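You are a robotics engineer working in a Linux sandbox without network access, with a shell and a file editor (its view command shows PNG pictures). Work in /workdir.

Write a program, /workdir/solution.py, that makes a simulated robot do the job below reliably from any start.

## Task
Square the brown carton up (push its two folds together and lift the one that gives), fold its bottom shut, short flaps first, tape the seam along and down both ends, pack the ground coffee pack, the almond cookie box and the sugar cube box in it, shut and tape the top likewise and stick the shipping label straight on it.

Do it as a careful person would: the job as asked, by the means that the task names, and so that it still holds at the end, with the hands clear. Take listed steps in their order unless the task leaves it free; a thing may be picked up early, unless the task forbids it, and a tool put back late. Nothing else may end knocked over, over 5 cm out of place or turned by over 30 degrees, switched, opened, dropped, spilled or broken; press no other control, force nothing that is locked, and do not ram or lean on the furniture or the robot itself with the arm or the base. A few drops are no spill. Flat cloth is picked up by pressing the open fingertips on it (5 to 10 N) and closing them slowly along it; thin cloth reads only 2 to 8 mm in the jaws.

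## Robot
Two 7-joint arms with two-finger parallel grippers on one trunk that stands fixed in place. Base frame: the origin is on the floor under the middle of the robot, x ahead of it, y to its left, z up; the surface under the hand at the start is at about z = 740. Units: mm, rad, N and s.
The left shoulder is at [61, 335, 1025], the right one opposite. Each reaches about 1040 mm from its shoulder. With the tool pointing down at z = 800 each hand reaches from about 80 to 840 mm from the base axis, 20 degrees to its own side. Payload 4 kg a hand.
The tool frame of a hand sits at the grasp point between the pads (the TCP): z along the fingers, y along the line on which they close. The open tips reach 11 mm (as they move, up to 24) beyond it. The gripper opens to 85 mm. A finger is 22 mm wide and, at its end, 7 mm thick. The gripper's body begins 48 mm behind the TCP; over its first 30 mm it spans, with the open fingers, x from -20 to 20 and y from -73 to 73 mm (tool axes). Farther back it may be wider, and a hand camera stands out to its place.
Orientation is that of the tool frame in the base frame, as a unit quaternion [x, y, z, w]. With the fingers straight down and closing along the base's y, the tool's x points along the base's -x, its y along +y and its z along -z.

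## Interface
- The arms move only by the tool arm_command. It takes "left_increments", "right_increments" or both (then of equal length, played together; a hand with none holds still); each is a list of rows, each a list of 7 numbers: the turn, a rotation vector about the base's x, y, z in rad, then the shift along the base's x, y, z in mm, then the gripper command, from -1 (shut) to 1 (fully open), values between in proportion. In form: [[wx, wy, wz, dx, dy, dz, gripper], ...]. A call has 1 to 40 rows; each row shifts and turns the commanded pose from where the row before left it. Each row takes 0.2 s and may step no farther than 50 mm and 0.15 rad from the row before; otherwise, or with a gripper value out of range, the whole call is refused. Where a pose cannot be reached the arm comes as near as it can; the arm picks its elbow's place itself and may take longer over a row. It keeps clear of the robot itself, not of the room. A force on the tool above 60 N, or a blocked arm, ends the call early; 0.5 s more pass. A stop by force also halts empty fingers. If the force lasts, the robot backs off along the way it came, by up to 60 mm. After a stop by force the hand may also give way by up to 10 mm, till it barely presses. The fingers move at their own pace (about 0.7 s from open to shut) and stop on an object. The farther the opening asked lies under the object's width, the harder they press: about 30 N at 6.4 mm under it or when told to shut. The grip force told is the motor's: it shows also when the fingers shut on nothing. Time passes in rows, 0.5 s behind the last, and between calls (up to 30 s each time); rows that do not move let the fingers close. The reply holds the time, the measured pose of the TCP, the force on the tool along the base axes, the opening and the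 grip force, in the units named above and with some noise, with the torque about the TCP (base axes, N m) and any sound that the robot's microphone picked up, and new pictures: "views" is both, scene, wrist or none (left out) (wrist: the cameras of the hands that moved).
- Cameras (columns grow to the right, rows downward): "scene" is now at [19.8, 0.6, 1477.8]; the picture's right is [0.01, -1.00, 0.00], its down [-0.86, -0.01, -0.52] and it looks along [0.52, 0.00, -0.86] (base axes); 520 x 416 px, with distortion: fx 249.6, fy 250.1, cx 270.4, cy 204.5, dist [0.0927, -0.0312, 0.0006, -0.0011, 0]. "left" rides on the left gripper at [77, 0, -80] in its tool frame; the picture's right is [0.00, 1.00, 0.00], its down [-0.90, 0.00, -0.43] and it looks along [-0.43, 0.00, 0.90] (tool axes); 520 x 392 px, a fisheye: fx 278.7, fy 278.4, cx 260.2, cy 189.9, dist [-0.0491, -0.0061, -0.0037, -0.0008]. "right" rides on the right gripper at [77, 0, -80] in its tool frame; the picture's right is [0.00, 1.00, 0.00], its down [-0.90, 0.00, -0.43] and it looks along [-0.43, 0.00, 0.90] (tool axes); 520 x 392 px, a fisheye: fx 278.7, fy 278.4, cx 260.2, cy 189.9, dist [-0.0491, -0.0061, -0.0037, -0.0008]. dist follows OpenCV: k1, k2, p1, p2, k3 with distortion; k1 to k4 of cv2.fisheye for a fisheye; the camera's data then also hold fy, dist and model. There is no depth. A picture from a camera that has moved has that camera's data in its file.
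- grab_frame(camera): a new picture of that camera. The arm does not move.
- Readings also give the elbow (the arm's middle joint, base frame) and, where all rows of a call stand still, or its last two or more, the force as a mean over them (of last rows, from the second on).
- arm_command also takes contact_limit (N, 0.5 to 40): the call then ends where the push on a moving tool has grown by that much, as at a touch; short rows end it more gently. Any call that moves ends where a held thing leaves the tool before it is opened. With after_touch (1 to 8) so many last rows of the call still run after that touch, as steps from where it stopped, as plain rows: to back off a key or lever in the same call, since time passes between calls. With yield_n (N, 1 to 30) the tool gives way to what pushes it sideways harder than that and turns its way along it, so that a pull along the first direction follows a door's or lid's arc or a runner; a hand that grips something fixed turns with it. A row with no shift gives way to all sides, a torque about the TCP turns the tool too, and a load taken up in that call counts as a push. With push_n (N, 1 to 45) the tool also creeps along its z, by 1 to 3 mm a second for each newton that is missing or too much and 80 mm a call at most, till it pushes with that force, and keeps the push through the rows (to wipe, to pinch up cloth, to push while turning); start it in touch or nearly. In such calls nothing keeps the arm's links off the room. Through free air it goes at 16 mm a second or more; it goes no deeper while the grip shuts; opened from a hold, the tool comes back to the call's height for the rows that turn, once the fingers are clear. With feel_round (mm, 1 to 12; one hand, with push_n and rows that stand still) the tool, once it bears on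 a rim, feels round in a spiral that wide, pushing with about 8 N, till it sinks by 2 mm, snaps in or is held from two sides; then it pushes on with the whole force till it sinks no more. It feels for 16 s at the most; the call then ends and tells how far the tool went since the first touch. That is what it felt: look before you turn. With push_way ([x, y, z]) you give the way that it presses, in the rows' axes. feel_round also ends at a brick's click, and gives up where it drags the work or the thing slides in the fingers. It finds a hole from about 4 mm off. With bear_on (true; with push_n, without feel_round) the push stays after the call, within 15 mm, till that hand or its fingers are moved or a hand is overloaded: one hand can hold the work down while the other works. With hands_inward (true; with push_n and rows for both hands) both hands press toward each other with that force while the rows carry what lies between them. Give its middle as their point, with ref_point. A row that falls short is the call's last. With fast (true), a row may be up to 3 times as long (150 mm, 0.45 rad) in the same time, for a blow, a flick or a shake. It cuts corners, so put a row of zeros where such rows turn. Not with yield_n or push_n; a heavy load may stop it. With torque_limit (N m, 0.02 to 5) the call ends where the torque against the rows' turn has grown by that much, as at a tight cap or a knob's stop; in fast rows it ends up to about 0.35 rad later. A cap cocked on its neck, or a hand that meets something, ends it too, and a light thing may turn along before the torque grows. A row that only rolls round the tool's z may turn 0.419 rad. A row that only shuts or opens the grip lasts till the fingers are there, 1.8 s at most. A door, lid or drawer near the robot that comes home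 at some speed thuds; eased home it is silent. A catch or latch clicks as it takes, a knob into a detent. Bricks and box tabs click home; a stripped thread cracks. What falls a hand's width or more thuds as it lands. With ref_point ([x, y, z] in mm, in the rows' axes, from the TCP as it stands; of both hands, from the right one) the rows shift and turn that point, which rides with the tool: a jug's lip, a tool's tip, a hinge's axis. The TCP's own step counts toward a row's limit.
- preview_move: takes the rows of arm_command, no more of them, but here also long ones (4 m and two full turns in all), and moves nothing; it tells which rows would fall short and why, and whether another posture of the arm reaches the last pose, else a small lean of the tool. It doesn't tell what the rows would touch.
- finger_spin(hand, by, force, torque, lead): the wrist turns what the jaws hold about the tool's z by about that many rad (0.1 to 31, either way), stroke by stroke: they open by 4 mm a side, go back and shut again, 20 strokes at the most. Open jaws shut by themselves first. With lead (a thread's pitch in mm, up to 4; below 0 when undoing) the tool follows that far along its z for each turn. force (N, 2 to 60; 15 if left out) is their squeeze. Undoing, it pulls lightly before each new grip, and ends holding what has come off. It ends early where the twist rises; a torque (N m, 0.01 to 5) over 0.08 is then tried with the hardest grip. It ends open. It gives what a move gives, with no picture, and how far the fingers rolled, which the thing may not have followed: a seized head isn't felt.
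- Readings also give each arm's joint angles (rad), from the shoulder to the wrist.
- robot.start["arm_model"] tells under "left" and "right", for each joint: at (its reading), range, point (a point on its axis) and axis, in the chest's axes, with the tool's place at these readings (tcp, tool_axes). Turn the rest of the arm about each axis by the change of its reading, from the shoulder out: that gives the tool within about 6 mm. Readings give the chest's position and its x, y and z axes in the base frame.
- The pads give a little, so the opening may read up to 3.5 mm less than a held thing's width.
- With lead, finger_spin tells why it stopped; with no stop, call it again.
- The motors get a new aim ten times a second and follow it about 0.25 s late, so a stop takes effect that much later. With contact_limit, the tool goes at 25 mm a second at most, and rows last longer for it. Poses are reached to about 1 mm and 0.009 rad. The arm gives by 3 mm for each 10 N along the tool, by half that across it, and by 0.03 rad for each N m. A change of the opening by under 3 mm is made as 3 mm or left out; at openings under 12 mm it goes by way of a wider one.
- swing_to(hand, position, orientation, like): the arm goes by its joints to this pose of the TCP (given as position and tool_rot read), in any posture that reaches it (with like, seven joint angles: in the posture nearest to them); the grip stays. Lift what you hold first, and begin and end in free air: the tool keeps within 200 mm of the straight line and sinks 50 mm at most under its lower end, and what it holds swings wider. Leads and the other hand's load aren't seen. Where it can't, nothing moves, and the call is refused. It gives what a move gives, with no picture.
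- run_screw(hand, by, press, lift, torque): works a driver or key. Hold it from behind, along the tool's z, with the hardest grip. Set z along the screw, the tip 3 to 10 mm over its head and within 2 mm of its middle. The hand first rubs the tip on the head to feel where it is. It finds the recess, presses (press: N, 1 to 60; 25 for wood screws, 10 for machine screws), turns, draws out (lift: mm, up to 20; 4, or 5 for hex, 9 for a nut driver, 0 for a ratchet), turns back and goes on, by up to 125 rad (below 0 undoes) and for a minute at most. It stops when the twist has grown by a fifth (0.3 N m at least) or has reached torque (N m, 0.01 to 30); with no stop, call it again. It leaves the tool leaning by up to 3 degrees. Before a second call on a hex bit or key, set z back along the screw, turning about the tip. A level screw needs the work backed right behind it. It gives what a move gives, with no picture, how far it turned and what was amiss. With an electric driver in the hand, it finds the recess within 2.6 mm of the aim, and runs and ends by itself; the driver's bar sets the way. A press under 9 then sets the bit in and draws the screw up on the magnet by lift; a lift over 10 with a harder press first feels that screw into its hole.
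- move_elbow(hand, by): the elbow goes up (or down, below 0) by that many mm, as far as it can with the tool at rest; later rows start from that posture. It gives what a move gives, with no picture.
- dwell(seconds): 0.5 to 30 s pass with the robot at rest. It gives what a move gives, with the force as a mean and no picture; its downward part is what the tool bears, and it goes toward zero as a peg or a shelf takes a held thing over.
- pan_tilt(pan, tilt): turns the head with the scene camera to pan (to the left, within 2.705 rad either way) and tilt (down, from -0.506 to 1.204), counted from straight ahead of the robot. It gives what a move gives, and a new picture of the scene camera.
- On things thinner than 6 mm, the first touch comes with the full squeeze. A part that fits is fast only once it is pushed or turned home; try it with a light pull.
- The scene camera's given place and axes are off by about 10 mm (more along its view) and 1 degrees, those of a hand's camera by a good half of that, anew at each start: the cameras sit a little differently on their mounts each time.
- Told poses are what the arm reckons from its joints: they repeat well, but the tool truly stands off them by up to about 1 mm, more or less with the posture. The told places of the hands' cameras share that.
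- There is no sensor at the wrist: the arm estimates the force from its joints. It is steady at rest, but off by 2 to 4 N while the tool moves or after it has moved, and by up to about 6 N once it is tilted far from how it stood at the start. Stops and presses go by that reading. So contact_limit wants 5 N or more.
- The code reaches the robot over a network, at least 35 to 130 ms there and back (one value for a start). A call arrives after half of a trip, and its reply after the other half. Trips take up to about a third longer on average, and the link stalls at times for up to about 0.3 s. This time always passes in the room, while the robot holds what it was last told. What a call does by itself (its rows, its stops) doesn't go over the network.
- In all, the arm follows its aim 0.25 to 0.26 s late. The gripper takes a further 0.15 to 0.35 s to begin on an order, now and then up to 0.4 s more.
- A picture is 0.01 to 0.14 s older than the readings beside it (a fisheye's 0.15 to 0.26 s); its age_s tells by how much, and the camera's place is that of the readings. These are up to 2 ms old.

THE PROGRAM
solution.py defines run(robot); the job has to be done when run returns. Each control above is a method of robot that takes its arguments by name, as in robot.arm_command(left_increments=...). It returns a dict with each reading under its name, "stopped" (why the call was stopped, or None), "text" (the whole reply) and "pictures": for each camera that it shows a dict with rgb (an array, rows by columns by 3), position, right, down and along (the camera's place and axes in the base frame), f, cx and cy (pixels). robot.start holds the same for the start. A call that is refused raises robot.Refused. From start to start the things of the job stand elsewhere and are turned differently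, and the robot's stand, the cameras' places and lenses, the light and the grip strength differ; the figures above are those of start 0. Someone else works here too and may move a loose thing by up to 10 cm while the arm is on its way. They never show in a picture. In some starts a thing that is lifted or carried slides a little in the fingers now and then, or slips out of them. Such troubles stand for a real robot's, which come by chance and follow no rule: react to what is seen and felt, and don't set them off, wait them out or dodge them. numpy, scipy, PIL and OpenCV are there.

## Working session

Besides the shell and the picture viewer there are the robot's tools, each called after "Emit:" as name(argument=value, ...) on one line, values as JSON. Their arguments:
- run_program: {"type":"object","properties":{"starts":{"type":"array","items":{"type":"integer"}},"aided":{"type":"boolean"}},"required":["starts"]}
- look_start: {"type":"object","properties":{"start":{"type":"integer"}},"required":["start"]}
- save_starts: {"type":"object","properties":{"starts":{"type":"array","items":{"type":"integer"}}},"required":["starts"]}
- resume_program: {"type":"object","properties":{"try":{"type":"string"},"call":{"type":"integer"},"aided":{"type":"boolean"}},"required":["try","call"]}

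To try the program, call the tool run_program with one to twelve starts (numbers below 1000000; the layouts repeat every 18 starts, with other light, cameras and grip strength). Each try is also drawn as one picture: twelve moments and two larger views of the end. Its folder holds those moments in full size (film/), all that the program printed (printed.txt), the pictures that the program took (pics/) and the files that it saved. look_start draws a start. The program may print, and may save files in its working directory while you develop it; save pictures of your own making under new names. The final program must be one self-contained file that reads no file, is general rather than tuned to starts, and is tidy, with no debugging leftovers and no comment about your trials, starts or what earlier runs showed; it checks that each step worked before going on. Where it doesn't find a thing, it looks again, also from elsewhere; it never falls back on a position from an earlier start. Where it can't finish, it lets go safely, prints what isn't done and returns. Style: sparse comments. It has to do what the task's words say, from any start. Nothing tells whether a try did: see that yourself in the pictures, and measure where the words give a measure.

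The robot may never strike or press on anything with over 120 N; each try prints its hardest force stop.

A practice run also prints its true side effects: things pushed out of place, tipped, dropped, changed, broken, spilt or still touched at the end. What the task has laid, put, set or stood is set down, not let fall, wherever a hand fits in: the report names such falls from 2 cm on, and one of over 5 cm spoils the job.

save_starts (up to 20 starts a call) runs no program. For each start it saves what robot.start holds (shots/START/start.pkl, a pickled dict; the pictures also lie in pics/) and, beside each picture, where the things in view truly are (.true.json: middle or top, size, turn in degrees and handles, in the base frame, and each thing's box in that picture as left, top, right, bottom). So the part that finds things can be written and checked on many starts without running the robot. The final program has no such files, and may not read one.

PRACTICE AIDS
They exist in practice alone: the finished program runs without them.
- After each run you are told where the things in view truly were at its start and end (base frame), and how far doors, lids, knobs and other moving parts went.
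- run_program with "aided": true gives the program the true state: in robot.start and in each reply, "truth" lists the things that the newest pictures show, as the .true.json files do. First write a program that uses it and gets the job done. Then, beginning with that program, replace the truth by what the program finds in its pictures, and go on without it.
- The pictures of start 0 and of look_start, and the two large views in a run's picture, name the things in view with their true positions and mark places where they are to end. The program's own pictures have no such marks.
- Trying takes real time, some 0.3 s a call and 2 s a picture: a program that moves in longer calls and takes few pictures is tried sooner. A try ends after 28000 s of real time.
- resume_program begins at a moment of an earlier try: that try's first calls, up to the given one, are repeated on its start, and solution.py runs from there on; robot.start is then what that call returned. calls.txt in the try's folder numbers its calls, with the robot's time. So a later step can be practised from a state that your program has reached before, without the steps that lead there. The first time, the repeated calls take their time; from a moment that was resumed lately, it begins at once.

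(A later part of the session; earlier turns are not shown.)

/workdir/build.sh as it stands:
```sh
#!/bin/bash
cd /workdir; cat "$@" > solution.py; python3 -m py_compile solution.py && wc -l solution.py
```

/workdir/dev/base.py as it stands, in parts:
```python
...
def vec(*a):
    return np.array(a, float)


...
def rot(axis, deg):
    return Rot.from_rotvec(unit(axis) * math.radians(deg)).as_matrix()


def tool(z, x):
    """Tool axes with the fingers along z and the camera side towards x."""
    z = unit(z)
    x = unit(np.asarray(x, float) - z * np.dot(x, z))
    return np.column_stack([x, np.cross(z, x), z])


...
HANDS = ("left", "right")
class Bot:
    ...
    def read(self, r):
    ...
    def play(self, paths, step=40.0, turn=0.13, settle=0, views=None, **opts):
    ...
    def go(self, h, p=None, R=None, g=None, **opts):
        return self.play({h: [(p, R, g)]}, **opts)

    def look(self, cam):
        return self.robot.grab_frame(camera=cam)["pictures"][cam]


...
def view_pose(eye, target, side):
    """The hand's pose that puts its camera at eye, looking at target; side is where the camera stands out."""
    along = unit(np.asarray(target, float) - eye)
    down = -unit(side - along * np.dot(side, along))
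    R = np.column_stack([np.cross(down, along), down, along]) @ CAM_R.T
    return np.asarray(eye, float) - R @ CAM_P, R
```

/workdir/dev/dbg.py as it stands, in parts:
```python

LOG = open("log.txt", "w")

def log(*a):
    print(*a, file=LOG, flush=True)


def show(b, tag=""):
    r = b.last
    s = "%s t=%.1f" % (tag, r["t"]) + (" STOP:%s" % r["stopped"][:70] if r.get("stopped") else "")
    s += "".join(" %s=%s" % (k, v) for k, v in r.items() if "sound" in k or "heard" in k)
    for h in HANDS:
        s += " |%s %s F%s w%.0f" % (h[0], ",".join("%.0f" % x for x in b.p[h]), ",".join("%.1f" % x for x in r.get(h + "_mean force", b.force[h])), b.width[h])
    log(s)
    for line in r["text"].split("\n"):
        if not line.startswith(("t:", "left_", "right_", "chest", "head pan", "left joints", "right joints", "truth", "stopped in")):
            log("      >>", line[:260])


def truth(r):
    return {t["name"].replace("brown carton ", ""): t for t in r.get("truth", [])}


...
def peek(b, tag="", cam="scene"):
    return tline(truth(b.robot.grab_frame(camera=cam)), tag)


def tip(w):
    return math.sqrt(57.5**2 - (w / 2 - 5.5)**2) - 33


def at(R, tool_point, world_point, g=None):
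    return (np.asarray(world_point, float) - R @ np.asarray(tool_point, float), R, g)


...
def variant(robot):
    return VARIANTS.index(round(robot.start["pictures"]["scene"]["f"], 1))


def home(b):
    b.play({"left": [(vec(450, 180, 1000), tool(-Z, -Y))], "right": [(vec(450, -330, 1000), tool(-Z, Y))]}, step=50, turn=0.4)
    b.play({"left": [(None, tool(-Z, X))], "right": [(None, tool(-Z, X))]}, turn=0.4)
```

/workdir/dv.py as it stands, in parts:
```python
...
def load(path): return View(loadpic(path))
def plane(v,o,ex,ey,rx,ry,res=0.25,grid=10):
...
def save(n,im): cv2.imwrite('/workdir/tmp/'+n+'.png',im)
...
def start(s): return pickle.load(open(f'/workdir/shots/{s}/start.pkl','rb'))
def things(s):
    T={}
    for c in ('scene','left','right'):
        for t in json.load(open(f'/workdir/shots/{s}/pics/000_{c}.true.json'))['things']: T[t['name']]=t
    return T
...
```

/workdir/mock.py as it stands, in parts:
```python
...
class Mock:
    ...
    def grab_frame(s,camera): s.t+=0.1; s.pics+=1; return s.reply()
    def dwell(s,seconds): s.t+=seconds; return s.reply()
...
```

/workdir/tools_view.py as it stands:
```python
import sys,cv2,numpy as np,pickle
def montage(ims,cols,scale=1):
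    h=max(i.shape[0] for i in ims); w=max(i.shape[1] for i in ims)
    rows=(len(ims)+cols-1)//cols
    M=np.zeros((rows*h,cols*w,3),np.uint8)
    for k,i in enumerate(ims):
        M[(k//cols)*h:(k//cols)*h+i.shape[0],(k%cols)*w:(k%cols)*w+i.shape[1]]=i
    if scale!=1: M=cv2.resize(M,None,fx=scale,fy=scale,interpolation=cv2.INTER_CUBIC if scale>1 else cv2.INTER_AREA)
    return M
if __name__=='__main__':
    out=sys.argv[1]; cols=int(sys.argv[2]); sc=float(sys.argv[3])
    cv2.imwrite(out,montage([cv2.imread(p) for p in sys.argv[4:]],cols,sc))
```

View /workdir/tmp/a.png

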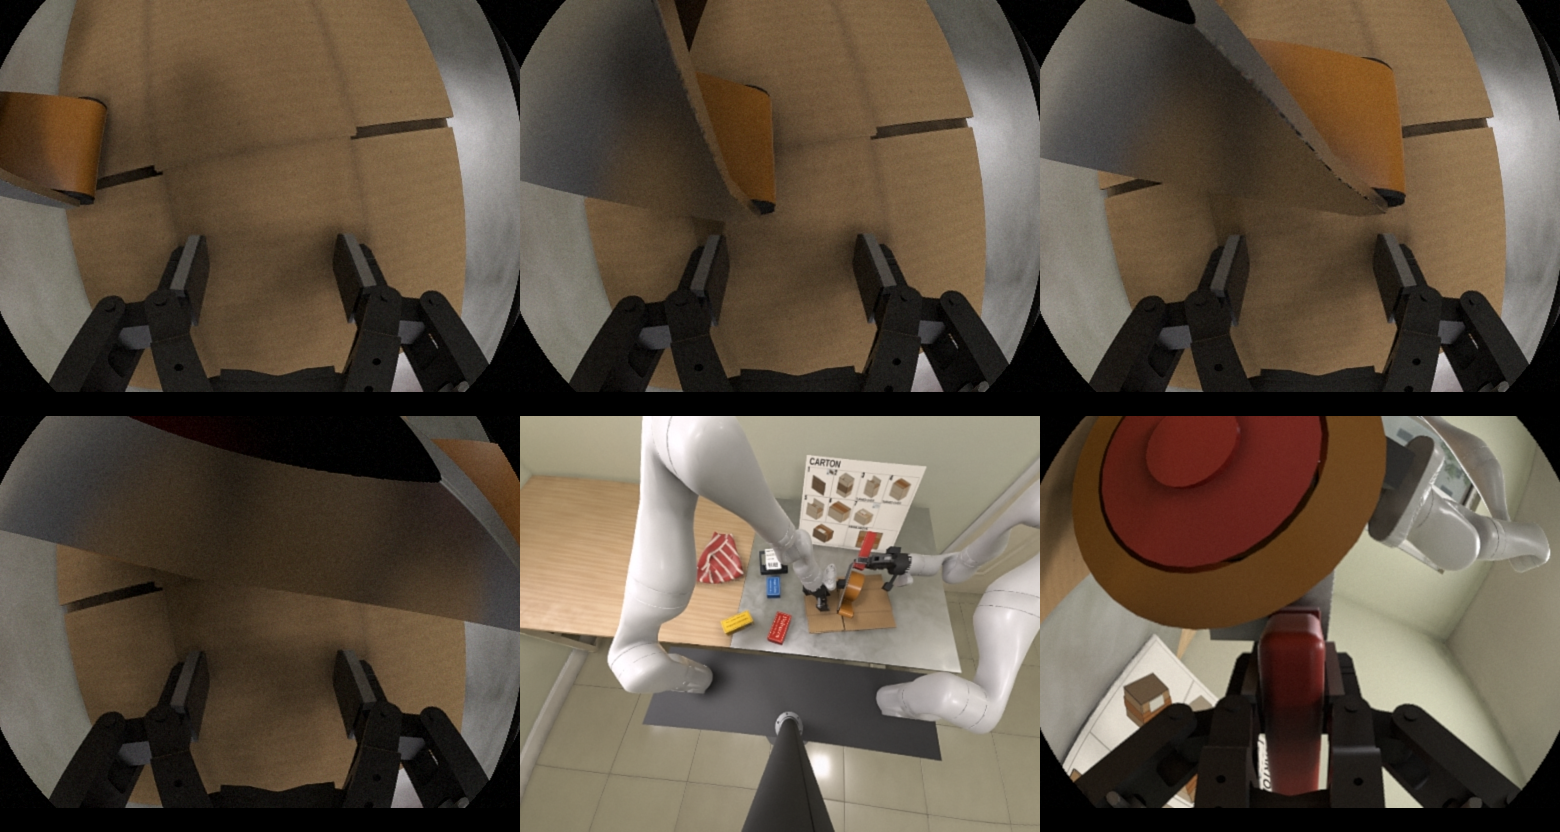

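View /workdir/tmp/b.png

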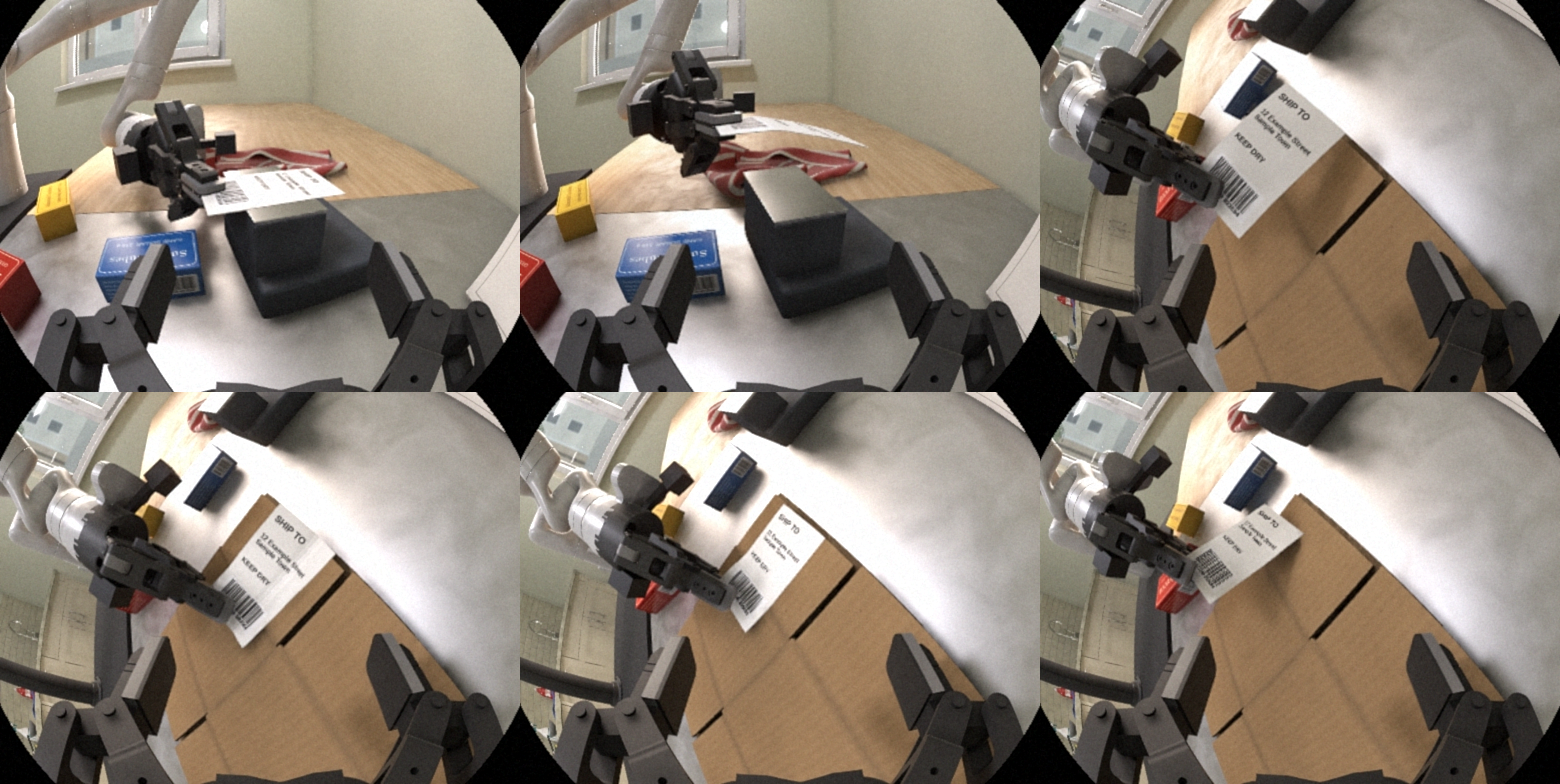

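```bash
cd /workdir; ls runs/009_start40/film; python - <<'E'
from dv import *
ims=[]
for f in ['pics/023_scene','pics/038_scene']:
    im=cv2.imread('runs/009_start40/'+f+'.png')[90:240,270:420]; ims.append(cv2.resize(im,None,fx=4,fy=4,interpolation=cv2.INTER_CUBIC))
f=cv2.imread('runs/009_start40/film.png'); print(f.shape)
ims.append(f[600:,640:])
save('a',montage(ims,3))
E
```

```text
00_0s.png
01_8s.png
02_13s.png
03_19s.png
04_21s.png
05_26s.png
06_32s.png
07_32s.png
08_38s.png
09_44s.png
10_47s.png
11_47s.png
(1000, 1280, 3)
```

View /workdir/tmp/a.png

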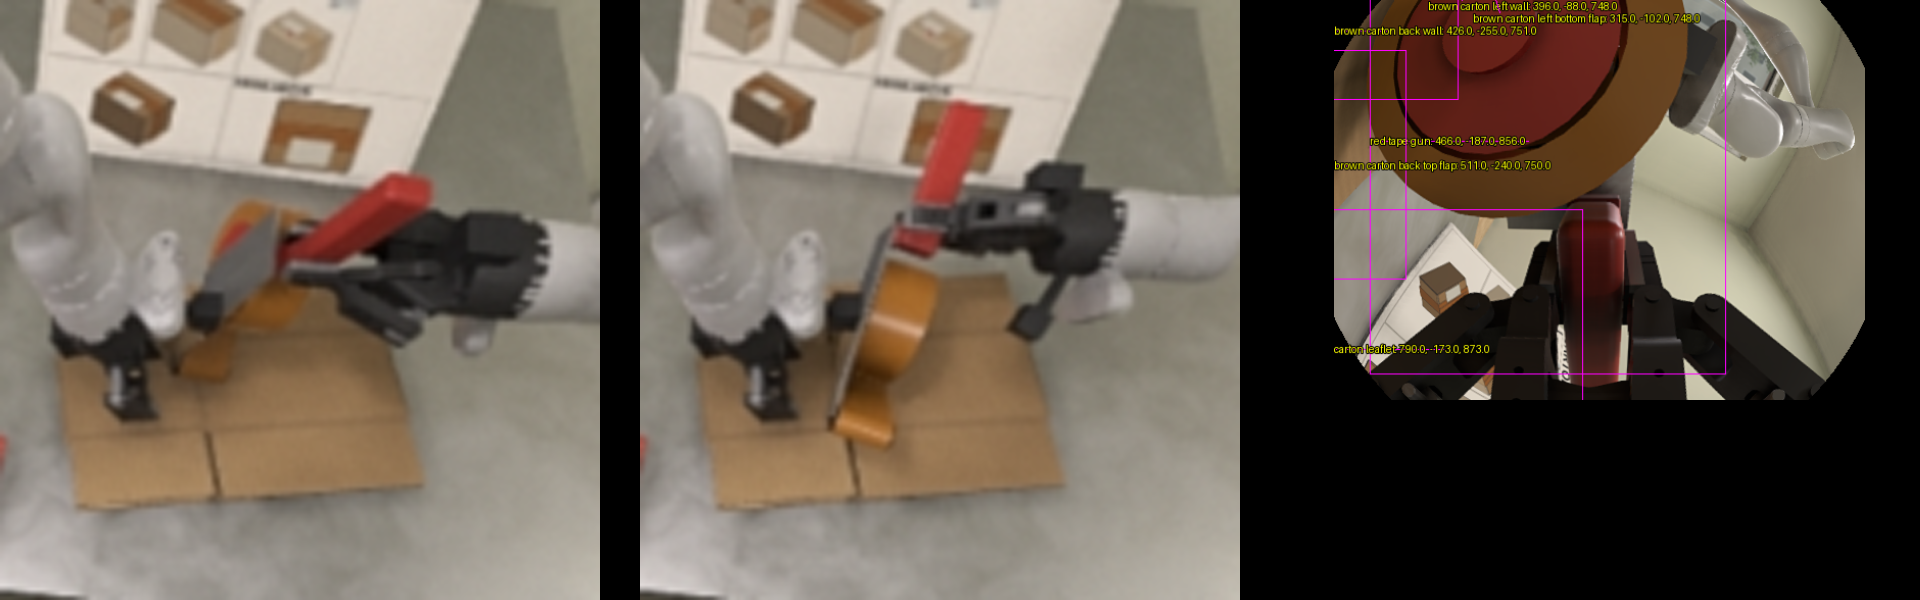

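```bash
cd /workdir; ls runs/009_start4/pics/*.png | xargs -n1 basename | tr '\n' ' '; python - <<'E'
from dv import *
import glob
fs=sorted(glob.glob('runs/009_start4/pics/*right.png'))[1:]
print(fs)
ims=[]
for f in fs:
    v=load(f)
    im=plane(v,(449,120,950),X,Z,(-130,130),(-40,260),res=0.6,grid=10)
    ims.append(cv2.convertScaleAbs(im,alpha=1.3))
save('a',montage([ims[0],ims[2],ims[3]],3))
E
```

```text
000_left.png 000_right.png 000_scene.png 004_left.png 005_right.png 006_left.png 007_right.png 008_left.png 010_right.png 011_left.png 012_right.png 013_left.png 015_right.png ['runs/009_start4/pics/005_right.png', 'runs/009_start4/pics/007_right.png', 'runs/009_start4/pics/010_right.png', 'runs/009_start4/pics/012_right.png', 'runs/009_start4/pics/015_right.png']
```

View /workdir/tmp/a.png

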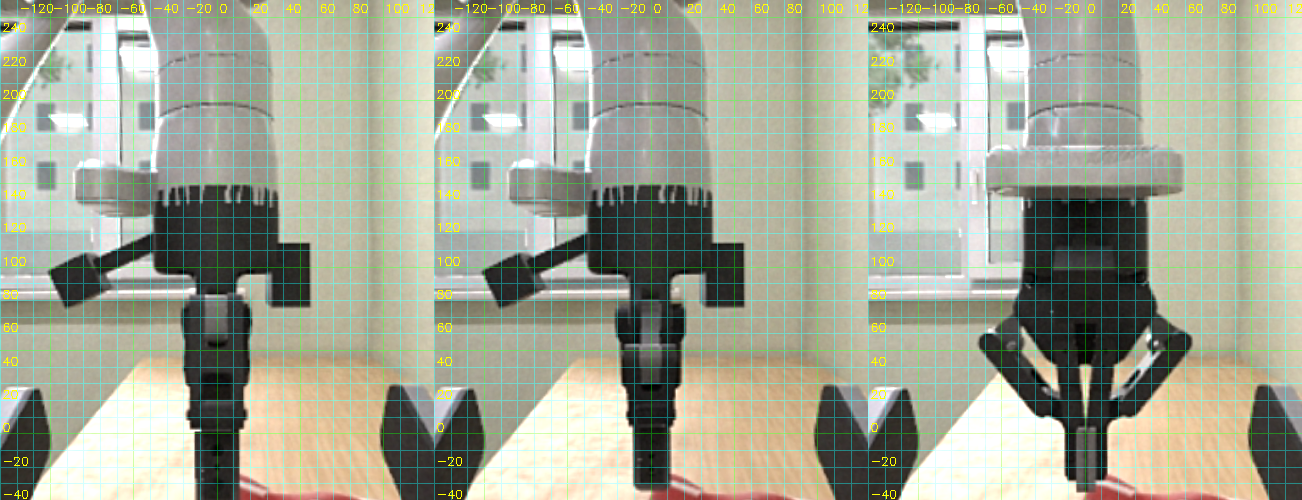

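```bash
cd /workdir; cat mock.py | head -70; python - <<'E'
from dv import *
s=start(4); print(np.round(s['arm_model']['left']['range'],2).tolist(), np.round(s['arm_model']['right']['range'],2).tolist())
for n,t in things(4).items(): print(n,t['centre'],t.get('yaw'))
E
```

```text
"""Kinematic stand-in for the robot: catches crashes, refused rows and unreachable poses before a real run."""
import sys,pickle,json,numpy as np,importlib.util,os
from scipy.spatial.transform import Rotation as Rot
import dv
class Refused(Exception): pass
class Mock:
    Refused=Refused
    def __init__(s,n):
        s.start=dv.start(n); s.start['truth']=list(dv.things(n).values()); s.t=0; s.n=0; s.pics=0
        s.arm={h:dv.Arm(s.start,h) for h in dv.HANDS}; s.q={h:s.arm[h].at.copy() for h in dv.HANDS}
        s.p={h:np.array(s.start[h+'_position']) for h in dv.HANDS}; s.R={h:Rot.from_quat(s.start[h+'_tool_rot']).as_matrix() for h in dv.HANDS}; s.w={h:85 for h in dv.HANDS}
    def reply(s):
        r=dict(s.start); r['text']=''; r['t']=s.t; s.n+=1
        for h in dv.HANDS:
            r[h+'_position']=list(s.p[h]); r[h+'_tool_rot']=list(Rot.from_matrix(s.R[h]).as_quat()); r[h+'_grip_width']=s.w[h]; r[h+'_joint angles']=list(s.q[h])
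        return r
    def arm_command(s,**k):
        n=0; ln=set()
        for h in dv.HANDS:
            rows=k.get(h+'_increments') or []; n=max(n,len(rows)); bad=0; lim=set()
            if rows: ln.add(len(rows))
            for r in rows:
                a=np.array(r[:3]); d=np.array(r[3:6]); roll=np.linalg.norm(np.cross(a,s.R[h][:,2]))<0.01 and np.linalg.norm(d)<1e-3
                assert np.linalg.norm(d)<=50 and np.linalg.norm(a)<=(0.419 if roll else 0.15) and abs(r[6])<=1,(h,r)
                s.p[h]=s.p[h]+d; s.R[h]=Rot.from_rotvec(a).as_matrix()@s.R[h]; s.w[h]=(r[6]+1)*42.5
                s.q[h],ok=s.arm[h].inverse(s.p[h],s.R[h],s.q[h]); bad+=not ok
                lim|=set(np.nonzero(np.minimum(s.q[h]-s.arm[h].range[:,0],s.arm[h].range[:,1]-s.q[h])<0.03)[0]+1)
            if bad or lim:
                f=sys._getframe()
                while f.f_code.co_name in('arm_command','play','go'): f=f.f_back
                print('  call',s.n+1,f.f_code.co_name,f.f_lineno,h,'UNREACHABLE' if bad else 'limit',[int(x) for x in lim],np.round(s.p[h]),np.round(s.q[h],2))
        assert 1<=n<=40 and len(ln)==1
        s.t+=n*0.2+0.6
        return s.reply()
    def grab_frame(s,camera): s.t+=0.1; s.pics+=1; return s.reply()
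    def dwell(s,seconds): s.t+=seconds; return s.reply()
    def __getattr__(s,n): return lambda **k: s.reply()
if __name__=='__main__':
    os.chdir('/workdir/tmp')
    for n in map(int,sys.argv[1:]):
        sp=importlib.util.spec_from_file_location('sol','/workdir/solution.py'); m=importlib.util.module_from_spec(sp); sp.loader.exec_module(m)
        r=Mock(n); print('start',n); m.run(r); print('  t=%.0f calls=%d pics=%d'%(r.t,r.n,r.pics))
[[-3.05, 3.05], [-2.2, 2.2], [-3.05, 3.05], [0.03, 2.53], [-3.05, 3.05], [-2.04, 2.04], [-3.05, 3.05]] [[-3.05, 3.05], [-2.2, 2.2], [-3.05, 3.05], [0.03, 2.53], [-3.05, 3.05], [-2.04, 2.04], [-3.05, 3.05]]
brown carton [401.0, -117.0, 742.0] -80.0
ground coffee pack [268.0, 71.0, 760.0] 168.0Traceback (most recent call last):
  File "<stdin>", line 3, in <module>
KeyError: 'centre'
```

```bash
cd /workdir
python - <<'E'
import re
s=open('dev/dbg.py').read()
s=s.replace('''    log(s)
    for line''','''    log(s)
    if JOINTS:
        log("        q", " | ".join(",".join("%.2f" % x for x in b.q[h]) + " e" + ",".join("%.0f" % x for x in r[h + "_elbow"]) + " g%.0f" % r[h + "_grip_force"] for h in HANDS))
    for line''').replace('LOG = open','JOINTS = True\nLOG = open').replace('"stopped in"))','"stopped in", "stops so far"))')
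open('dev/dbg.py','w').write(s)
E
cat > dev/e2.py <<'E'


def gun_axes(u, th):
    t = math.radians(th)
    xg, yg = -Z * math.cos(t) + u * math.sin(t), -u * math.cos(t) - Z * math.sin(t)
    return np.column_stack([xg, yg, np.cross(xg, yg)])


def grip_in_gun(tau):
    return vec(-48, -17, 1), rot(Y, -tau) @ tool(-Z, X)


def measure(b, robot):
    for cam in ("right", "scene"):
        t = truth(robot.grab_frame(camera=cam)).get("red tape gun")
        if t:
            break
    R, p = b.R["right"], b.p["right"]
    c, h = R.T @ (vec(*t["centre"]) - p), R.T @ (vec(*t["handles"][0]) - p)
    d = c - h
    tau = math.degrees(math.atan2(d[2], d[0]))
    Rg = grip_in_gun(tau)[1]
    pg = -Rg @ c
    log("   gun tau %.1f grip at" % tau, np.round(pg), "tilt", t["tilt"], "d", np.round(d))
    return vec(pg[0], -17, pg[2]), Rg


def v_gun(b, robot, tau, press, th0, hold, cut):
    b.play({"left": [(vec(450, 180, 1000), tool(-Z, -Y))], "right": [(vec(450, -380, 1000), tool(-Z, Y))]}, step=50, turn=0.4)
    b.play({"right": [(None, tool(-Z, X))]}, turn=0.4); show(b, "home")
    G, c = rot(Z, 3), vec(461, -443, 769)
    pg, Rg = grip_in_gun(tau)
    g, R = c + G @ pg, G @ Rg
    b.play({"right": [(g + Z * 90, R, 50), (g + Z * 25,)]}, settle=1); show(b, "over gun")
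    b.go("right", g, step=5, contact_limit=8, settle=1); show(b, "at gun")
    b.go("right", g=0, settle=5, views="wrist"); show(b, "gripped")
    measure(b, robot)
    b.go("right", g + Z * 150, step=20, settle=4, views="wrist"); show(b, "lifted")
    pg, Rg = measure(b, robot)
    u = -X

    def pose(roller, th):
        A = gun_axes(u, th)
        return roller + A @ (pg - vec(141, -50, 0)), A @ Rg

    r0 = vec(480, -220, 753 + 12.5)
    lp = view_pose(vec(420, -10, 800), vec(420, -220, 775), -Z)
    if hold:
        lp = (vec(400, -90, 772 + 20), tool(-Z - 0.7 * Y, Y), 60)
    b.play({"left": [(None, tool(-Z, X))]}, turn=0.4)
    b.play({"right": [(vec(480, -380, 1050),), pose(r0 + Z * 80, th0)], "left": [(None, tool(-Z, Y)), (lp[0] + vec(0, 30, 120), lp[1], 60 if hold else 85)]}); show(b, "up")
    pg, Rg = measure(b, robot)
    b.play({"right": [pose(r0 + Z * 10, th0)], "left": [lp]}, settle=3, views="both"); show(b, "over")
    if hold:
        b.go("left", b.p["left"] - Z * 50, step=5, contact_limit=12); show(b, "hold")
        b.go("left", b.p["left"] - Z * 3)
    b.go("right", b.p["right"] - Z * 30, step=3, contact_limit=6); show(b, "touch")
    b.play({"right": [(None,)]}, settle=6, push_n=press, push_way=[0, 0, -1]); show(b, "press")
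    b.look("left")
    b.go("right", b.p["right"] + u * 50, step=6, settle=1, push_n=press, push_way=[0, 0, -1]); show(b, "lay")
    b.look("left")
    b.go("right", b.p["right"] + u * 40, step=6, settle=1, push_n=press, push_way=[0, 0, -1], views="scene"); show(b, "lay")
    b.look("left")
    pg, Rg = measure(b, robot)
    p = b.p["right"] - pose(vec(0, 0, 0), th0)[0]
    log("roller", p)
    if cut == "lift":
        b.play({"right": [pose(p + Z * 30 + u * 25, th0)]}, step=6, settle=3); show(b, "raised")
        b.look("left")
        for th in (20, 45, 65):
            b.play({"right": [pose(p + Z * (30 + max(0, th - 35) * 0.8) + u * (25 + (th + 10) * 0.3), th)]}, step=15, settle=3); show(b, "tilt %d" % th)
            b.look("left")
    else:
        for th in (15, 35):
            b.play({"right": [pose(p + Z * 1, th)]}, step=15, settle=3); show(b, "tilt %d" % th)
            b.look("left")
        for th in (50, 65):
            b.play({"right": [pose(p + Z * (th - 35) * 1.6, th)]}, step=15, settle=3); show(b, "tilt %d" % th)
            b.look("left")
    b.go("right", b.p["right"] + u * 25 + Z * 15, step=6, settle=3); show(b, "pull")
    b.look("left")
    measure(b, robot)
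    b.go("right", b.p["right"] + Z * 40, step=10, settle=2, views="scene"); show(b, "up")
    b.look("left")


def v_label(b, robot):
    home(b)
    c = vec(545, 132, 815)
    f = rot(Z, 12)[:, 0]
    d = rot(Z, -72) @ f
    R = tool(d, np.cross(Z, d))
    t = c - f * 39
    b.play({"left": [(t - d * 100 + Z * 130, tool(-Z + d, R[:, 0]), 30), (t - d * 100 + Z * 50, R), (t - d * 75,)], "right": [(vec(480, -250, 950), tool(-Z, Y), 0)]}, settle=2); show(b, "pre")
    b.go("left", t - d * 36, step=10, settle=3, views="wrist"); show(b, "at")
    b.go("left", g=0, settle=5); show(b, "shut")
    b.go("left", b.p["left"] + Z * 50, step=8, settle=2, views="wrist"); show(b, "lift")
    log(truth(b.last).get("shipping label"))
    tgt = vec(385, -110, 751)
    R2 = rot(np.cross(Z, d), 35) @ R
    Rr = tool(-Z + Y * 0.6, Y)
    far = tgt + f * 70 + d * 12
    b.play({"left": [(tgt + Z * 120, R), at(R2, (0, 0, 24), tgt + Z * 40)], "right": [(None,), at(Rr, (0, 0, 24), far + Z * 70, 30)]}, settle=2, views="wrist"); show(b, "carry")
    b.play({"left": [at(R2, (0, 0, 24), tgt + Z * 11)]}, step=8, settle=2); show(b, "down")
    b.look("right")
    b.play({"right": [at(Rr, (0, 0, 24), far + Z * 20, 0)]}, step=15, settle=3)
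    b.go("right", b.p["right"] - Z * 30, step=4, contact_limit=8); show(b, "pressed")
    b.look("right")
    b.go("left", g=16, settle=4); show(b, "open")
    b.look("right")
    b.go("left", b.p["left"] - f * 15, step=5, settle=2); show(b, "back")
    b.look("right")
    b.go("left", b.p["left"] - f * 25, step=5, settle=2); show(b, "back")
    b.look("right")
    b.go("left", b.p["left"] - d * 45 + Z * 70, step=20, settle=2, views="wrist"); show(b, "away")
    b.look("right")
    log(truth(b.last).get("shipping label"))
    b.go("right", b.p["right"] - f * 65, step=8, settle=1, push_n=6, push_way=[0, 0, -1]); show(b, "wiped")
    b.go("right", b.p["right"] + Z * 60 - Y * 30, None, 85, step=15, settle=3, views="wrist"); show(b, "off")
    log(truth(b.last).get("shipping label"))


def clamp_pose(h, c, roll, inc, gap, w=60, off=50):
    s = 1 if h == "left" else -1
    i = math.radians(inc)
    A = rot(Y, roll)
    R = A @ tool(-s * Y * math.cos(i) - Z * math.sin(i), Z - s * Y)
    return at(R, (11, 0, tip(w)), c + A @ X * off + s * Y * (72 + gap), w)


def v_carton(b, robot, over, mode):
    c, u = vec(401, -117, 740), rot(Z, -80)[:, 0]
    R = tool(-Z, u)
    RR = lambda u: tool(-Z - u * 0.7, np.cross(Z, u))
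    b.play({"left": [(None, tool(-Z, -Y), 50), (None, R)], "right": [(None, tool(-Z, Y), 0), (None, tool(-Z, X))]}, turn=0.4)
    pl = c - u * 118 + Z * 22.5
    block = lambda piv, u, gap: at(RR(u), (0, 0, 24), piv + u * (140 + 6 + gap) + Z * 3)
    piv = c + u * 100 + Z * 3
    pr = block(piv, u, 4)
    b.play({"left": [(pl + Z * 80,), (pl,)], "right": [(pr[0] + Z * 80, pr[1]), pr]}, step=50, settle=2)
    show(b, "down")

    def arc(a, r, piv, u):
        a = math.radians(a)
        return at(tool(-Z, u), (11, 0, 21), piv - u * r * math.cos(a) + Z * r * math.sin(a))
    b.play({"left": [(pl + u * 10,)] + [arc(a, 196, piv, u) for a in (3, 6, 10, 15, 20, 25, 30, 35, 40, 45, 50)], "right": [block(piv, u, -2)]}, step=10, settle=2); show(b, "opened")
    peek(b)
    piv2, u2 = vec(450, -50, 743), -Y
    b.play({"left": [arc(50, 196, piv2, u2)], "right": [block(piv2, u2, -2)]}, step=10, settle=1); show(b, "moved")
    peek(b)
    b.play({"left": [arc(a, 198, piv2, u2) for a in range(55, 86, 5)]}, step=18, settle=2); show(b, "85")
    peek(b)
    b.play({"right": [(b.p["right"] + u2 * 20 + Z * 10,), (b.p["right"] + u2 * 110 + Z * 100,)]}, step=40); show(b, "right off")
    b.play({"left": [arc(a, 198, piv2, u2) for a in range(90, over + 1, 5)]}, step=18, settle=2); show(b, "over")
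    peek(b)
    b.play({"left": [arc(a, 198, piv2, u2) for a in range(over, 89, -5)]}, step=18, settle=2); show(b, "back")
    peek(b)
    b.play({"left": [arc(90, 225, piv2, u2)]}, step=10, settle=2); show(b, "let go")
    T = peek(b)
    cc = vec(450, -120, 842)
    if "back wall" in T and "brown carton" in T and T["brown carton"]["centre"][2] > 800:
        cc = (vec(*T["back wall"]["centre"]) + T["brown carton"]["centre"]) / 2
        cc[2] = 842
    log(cc)
    I = 30
    b.play({"left": [(b.p["left"] + Z * 20 + Y * 130, tool(-Z, -Y)), clamp_pose("left", cc + Z * 60, -90, I, 60), clamp_pose("left", cc, -90, I, 25)],
            "right": [(b.p["right"] + Z * 80, tool(-Z + Y, Y)), clamp_pose("right", cc + Z * 60, -90, I, 60), clamp_pose("right", cc, -90, I, 25)]}, step=50, turn=0.15, settle=1); show(b, "pre clamp")
    peek(b)
    b.play({h: [clamp_pose(h, cc, -90, I, -4)] for h in HANDS}, step=6, settle=2); show(b, "clamped")
    peek(b)
    up = vec(450, -120, 910)
    b.play({h: [clamp_pose(h, up, -90, I, -4)] + [clamp_pose(h, up, a, I, -4) for a in range(-84, 1, 6)] for h in HANDS}, step=20, settle=2); show(b, "turned")
    peek(b)
    cc = vec(450, -120, 861)
    b.play({h: [clamp_pose(h, cc, 0, I, -4)] for h in HANDS}, step=10, settle=2); show(b, "set")
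    b.play({h: [clamp_pose(h, cc, 0, I, 10)] for h in HANDS}, step=5)
    b.play({h: [clamp_pose(h, cc + Z * 20, 0, I, 60), (cc + Z * 170 + Y * (200 if h == "left" else -200), tool(-Z, Y * (-1 if h == "left" else 1)), 0)] for h in HANDS}, step=50, turn=0.15, settle=1); show(b, "free")
    T = peek(b)
    log([(n, t["pivot"]) for n, t in T.items() if "bottom flap" in n])
    top = vec(450, -120, 911)
    def flap(out, half, a, r, lift=0):
        a = math.radians(a)
        return top + out * half + (Z * math.cos(a) - out * math.sin(a)) * r + (Z * math.sin(a) + out * math.cos(a)) * lift
    b.play({h: [(None, tool(-Z, X))] for h in HANDS}, turn=0.4)
    for h, out in (("right", X), ("right", -X)):
        R = tool(-Z, Y)
        b.play({h: [at(R, (0, 0, 24), flap(out, 100, 0, 100, 20)), at(R, (0, 0, 24), flap(out, 100, 0, 58, 20))]}, step=50, turn=0.15, settle=1); show(b, "pre short")
        for goal in mode:
            b.play({h: [at(R, (0, 0, 24), flap(out, 100, a, 55, 8)) for a in list(range(0 if goal == mode[0] else 45, goal, 15)) + [goal]]}, step=12, settle=2); show(b, "short %d" % goal)
            peek(b)
            b.play({h: [at(R, (0, 0, 24), flap(out, 100, a, 55, 8)) for a in (goal - 25, goal - 50, 30)] + [(top + Z * 130,)]}, step=25, settle=2); show(b, "let")
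            peek(b)
    b.play({h: [(top + Z * 150 + Y * (150 if h == "left" else -150), tool(-Z, Y * (-1 if h == "left" else 1)))] for h in HANDS}, step=50, turn=0.15)
    outs = {"left": Y, "right": -Y}
    Rs = {h: tool(-Z - outs[h] * 0.8, -outs[h]) for h in HANDS}
    b.play({h: [at(Rs[h], (0, 0, 20), flap(outs[h], 70, 0, 45, 25), 50)] for h in HANDS}, step=50, turn=0.15); show(b, "pre long")
    for lo, hi in ((0, 30), (45, 90)):
        b.play({h: [at(Rs[h], (0, 0, 20), flap(outs[h], 70, a, 42, 12)) for a in range(lo, hi + 1, 15)] for h in HANDS}, step=8, settle=2); show(b, "long")
        peek(b)
    b.play({h: [(b.p[h] + Z * 60 + outs[h] * 40,)] for h in HANDS}, step=25, settle=2); show(b, "long off")
    peek(b)
    robot.dwell(seconds=3)
    peek(b)


def run(robot):
    b = Bot(robot)
    v = variant(robot)
    [lambda: v_gun(b, robot, 30, 8, -10, False, "lift"), lambda: v_gun(b, robot, 45, 12, 0, False, "tilt"), lambda: v_gun(b, robot, 55, 16, 20, True, "lift"),
     lambda: v_label(b, robot), lambda: v_carton(b, robot, 120, (90, 125)), lambda: v_carton(b, robot, 110, (110,))][v]()
E
./build.sh dev/base.py dev/cam.py dev/dbg.py dev/e2.py; python mock.py 4 22 40 58 76 94 2>&1 | cut -c1-170 | tail -40
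```

```text
428 solution.py
start 4
  call 4 v_gun 253 right limit [4] [ 414. -462.  770.] [-1.24  0.95 -0.91  2.51 -0.62 -0.6   1.4 ]
  call 5 v_gun 254 right limit [4] [ 414. -462.  770.] [-1.24  0.95 -0.91  2.51 -0.62 -0.6   1.4 ]
Traceback (most recent call last):
  File "/workdir/mock.py", line 42, in <module>
    r=Mock(n); print('start',n); m.run(r); print('  t=%.0f calls=%d pics=%d'%(r.t,r.n,r.pics))
                                 ~~~~~^^^
  File "/workdir/solution.py", line 427, in run
    [lambda: v_gun(b, robot, 30, 8, -10, False, "lift"), lambda: v_gun(b, robot, 45, 12, 0, False, "tilt"), lambda: v_gun(b, robot, 55, 16, 20, True, "lift"),
    ~~~~~~~~~~~~~~~~~~~~~~~~~~~~~~~~~~~~~~~~~~~~~~~~~~~~~~~~~~~~~~~~~~~~~~~~~~~~~~~~~~~~~~~~~~~~~~~~~~~~~~~~~~~~~~~~~~~~~~~~~~~~~~~~~~~~~~~~~~~~~~~~~~~~~~~~~~
  File "/workdir/solution.py", line 427, in <lambda>
    [lambda: v_gun(b, robot, 30, 8, -10, False, "lift"), lambda: v_gun(b, robot, 45, 12, 0, False, "tilt"), lambda: v_gun(b, robot, 55, 16, 20, True, "lift"),
             ~~~~~^^^^^^^^^^^^^^^^^^^^^^^^^^^^^^^^^^^^^
  File "/workdir/solution.py", line 255, in v_gun
    measure(b, robot)
    ~~~~~~~^^^^^^^^^^
  File "/workdir/solution.py", line 237, in measure
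    c, h = R.T @ (vec(*t["centre"]) - p), R.T @ (vec(*t["handles"][0]) - p)
                       ~^^^^^^^^^^
TypeError: 'NoneType' object is not subscriptable
```

```bash
cd /workdir; python - <<'E'
from dv import *
for n,t in things(4).items():
    if 'carton' not in n or 'leaf' in n: print(n,t.get('centre'),t.get('yaw'),t.get('handles'))
print(list(things(22)))
E
```

```text
ground coffee pack [268.0, 71.0, 760.0] 168.0 None
almond cookie box [273.0, 234.0, 759.0] 123.0 None
sugar cube box [446.0, 121.0, 755.0] -172.0 None
shipping label [545.0, 132.0, 815.0] -78.0 None
label feeder [575.0, 138.0, 777.0] -78.0 None
red napkin [553.0, 371.0, 748.0] None None
['brown carton', 'ground coffee pack', 'brown carton inside', 'almond cookie box', 'sugar cube box', 'shipping label', 'label feeder', 'red napkin', 'brown carton left wall', 'brown carton left top flap', 'brown carton front top flap', 'brown carton back wall', 'brown carton back top flap', 'brown carton left bottom flap', 'brown carton front bottom flap', 'brown carton back bottom flap']
```

```bash
cd /workdir; python - <<'E'
s=open('dev/e2.py').read()
s=s.replace('''    R, p = b.R["right"], b.p["right"]
    c, h''','''    if not t:
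        log("   no gun")
        return grip_in_gun(0)
    R, p = b.R["right"], b.p["right"]
    c, h''')
s=s.replace("vec(-48, -17, 1)","vec(-43, -17, 1)")
s=s.replace('robot, 30, 8','robot, 0, 8').replace('robot, 45, 12','robot, 0, 12').replace('robot, 55, 16','robot, 15, 16')
open('dev/e2.py','w').write(s)
E
./build.sh dev/base.py dev/cam.py dev/dbg.py dev/e2.py; python mock.py 4 22 40 58 76 94 2>&1 | cut -c1-170 | tail -40
```

```text
431 solution.py
start 4
  t=47 calls=38 pics=19
start 22
  t=46 calls=38 pics=19
start 40
  call 15 v_gun 278 right UNREACHABLE [6] [ 472. -129.  626.] [ 0.88  1.89  0.44  0.25  0.26  2.04 -2.11]
  call 16 v_gun 279 right UNREACHABLE [6] [ 472. -129.  626.] [ 0.89  1.89  0.47  0.25  0.22  2.04 -2.11]
  call 23 v_gun 289 right UNREACHABLE [2, 4, 6] [ 357. -129.  656.] [ 1.38  2.2   0.75  1.19  1.32  2.04 -1.93]
  call 25 v_gun 292 right UNREACHABLE [2, 6] [ 348. -129.  656.] [ 1.43  2.2   0.72  1.2   1.3   2.04 -1.93]
  call 27 v_gun 292 right UNREACHABLE [2, 6] [ 366. -129.  630.] [ 1.52  2.2   0.42  1.4   1.5   2.04 -2.15]
  call 29 v_gun 292 right UNREACHABLE [2, 6] [ 370. -129.  613.] [ 1.52  2.2   0.26  1.62  1.69  2.04 -2.36]
  call 31 v_gun 301 right UNREACHABLE [2, 6] [ 345. -129.  628.] [ 1.63  2.2   0.18  1.68  1.6   2.04 -2.4 ]
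  call 34 v_gun 304 right UNREACHABLE [2, 6] [ 345. -129.  668.] [ 1.64  2.2   0.19  1.81  1.57  2.04 -2.49]
  t=55 calls=35 pics=14
start 58
  call 7 v_label 324 left UNREACHABLE [5] [375. -93. 805.] [ 0.6   0.91 -0.3   2.4  -3.05  1.07  1.87]
  call 8 v_label 325 left limit [5] [375. -93. 776.] [ 0.61  1.01 -0.28  2.39 -3.04  1.15  1.89]
  call 13 v_label 330 left limit [5] [375. -93. 776.] [ 0.61  1.01 -0.28  2.39 -3.04  1.15  1.89]
  call 15 v_label 332 left UNREACHABLE [5] [360. -96. 776.] [ 0.71  1.01 -0.21  2.41 -3.05  1.2   1.81]
  call 17 v_label 334 left UNREACHABLE [5] [ 336. -101.  776.] [ 0.97  1.    0.02  2.45 -3.05  1.27  1.58]
  call 19 v_label 336 left UNREACHABLE [4, 5] [314. -62. 846.] [ 0.9   0.76 -0.05  2.53 -3.05  1.2   1.63]
  t=38 calls=22 pics=6
start 76
  call 16 v_carton 387 left UNREACHABLE [4] [450.  -1. 892.] [-0.17  1.35 -0.51  2.41  0.91 -1.47  2.32]
  call 16 v_carton 387 right limit [7] [ 450. -239.  892.] [-1.52  1.94 -1.29  2.25  0.55  0.27  3.05]
  call 18 v_carton 390 right limit [7] [ 450. -210.  892.] [-1.45  1.93 -1.25  2.3   0.57  0.14  3.05]
  t=94 calls=54 pics=22
start 94
  call 16 v_carton 387 left UNREACHABLE [4] [450.  -1. 892.] [-0.33  1.47 -0.71  2.4   0.88 -1.27  2.48]
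  call 16 v_carton 387 right limit [7] [ 450. -239.  892.] [-1.52  1.94 -1.29  2.25  0.55  0.27  3.05]
  call 18 v_carton 390 right limit [7] [ 450. -210.  892.] [-1.45  1.93 -1.25  2.3   0.57  0.14  3.05]
  t=79 calls=46 pics=18
```

```bash
cd /workdir; python - <<'E'
s=open('dev/e2.py').read()
s=s.replace("R = A @ tool(-s * Y * math.cos(i) - Z * math.sin(i), Z - s * Y)","R = rot(Y, 45) @ A @ tool(-s * Y * math.cos(i) - Z * math.sin(i), Z - s * Y)").replace("off=50","off=20").replace("I = 30","I = 25")
s=s.replace("tgt = vec(385, -110, 751)","tgt = vec(425, -100, 751)")
open('dev/e2.py','w').write(s)
E
./build.sh dev/base.py dev/cam.py dev/dbg.py dev/e2.py; python mock.py 58 76 94 2>&1 | cut -c1-170 | tail -40
```

```text
431 solution.py
start 58
  call 7 v_label 324 left limit [5] [415. -83. 805.] [ 0.32  0.97 -0.51  2.33 -3.05  0.94  2.1 ]
  call 8 v_label 325 left limit [5] [415. -83. 776.] [ 0.33  1.06 -0.49  2.31 -3.03  1.01  2.12]
  call 13 v_label 330 left limit [5] [415. -83. 776.] [ 0.33  1.06 -0.49  2.31 -3.03  1.01  2.12]
  call 15 v_label 332 left limit [5] [400. -86. 776.] [ 0.38  1.06 -0.48  2.34 -3.05  1.06  2.1 ]
  call 17 v_label 334 left limit [5] [376. -91. 776.] [ 0.56  1.03 -0.34  2.39 -3.05  1.15  1.95]
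  call 19 v_label 336 left UNREACHABLE [4, 5] [354. -52. 846.] [ 0.51  0.79 -0.36  2.53 -3.05  1.08  1.9 ]
  t=38 calls=22 pics=6
start 76
  t=93 calls=54 pics=22
start 94
  t=79 calls=46 pics=18
```

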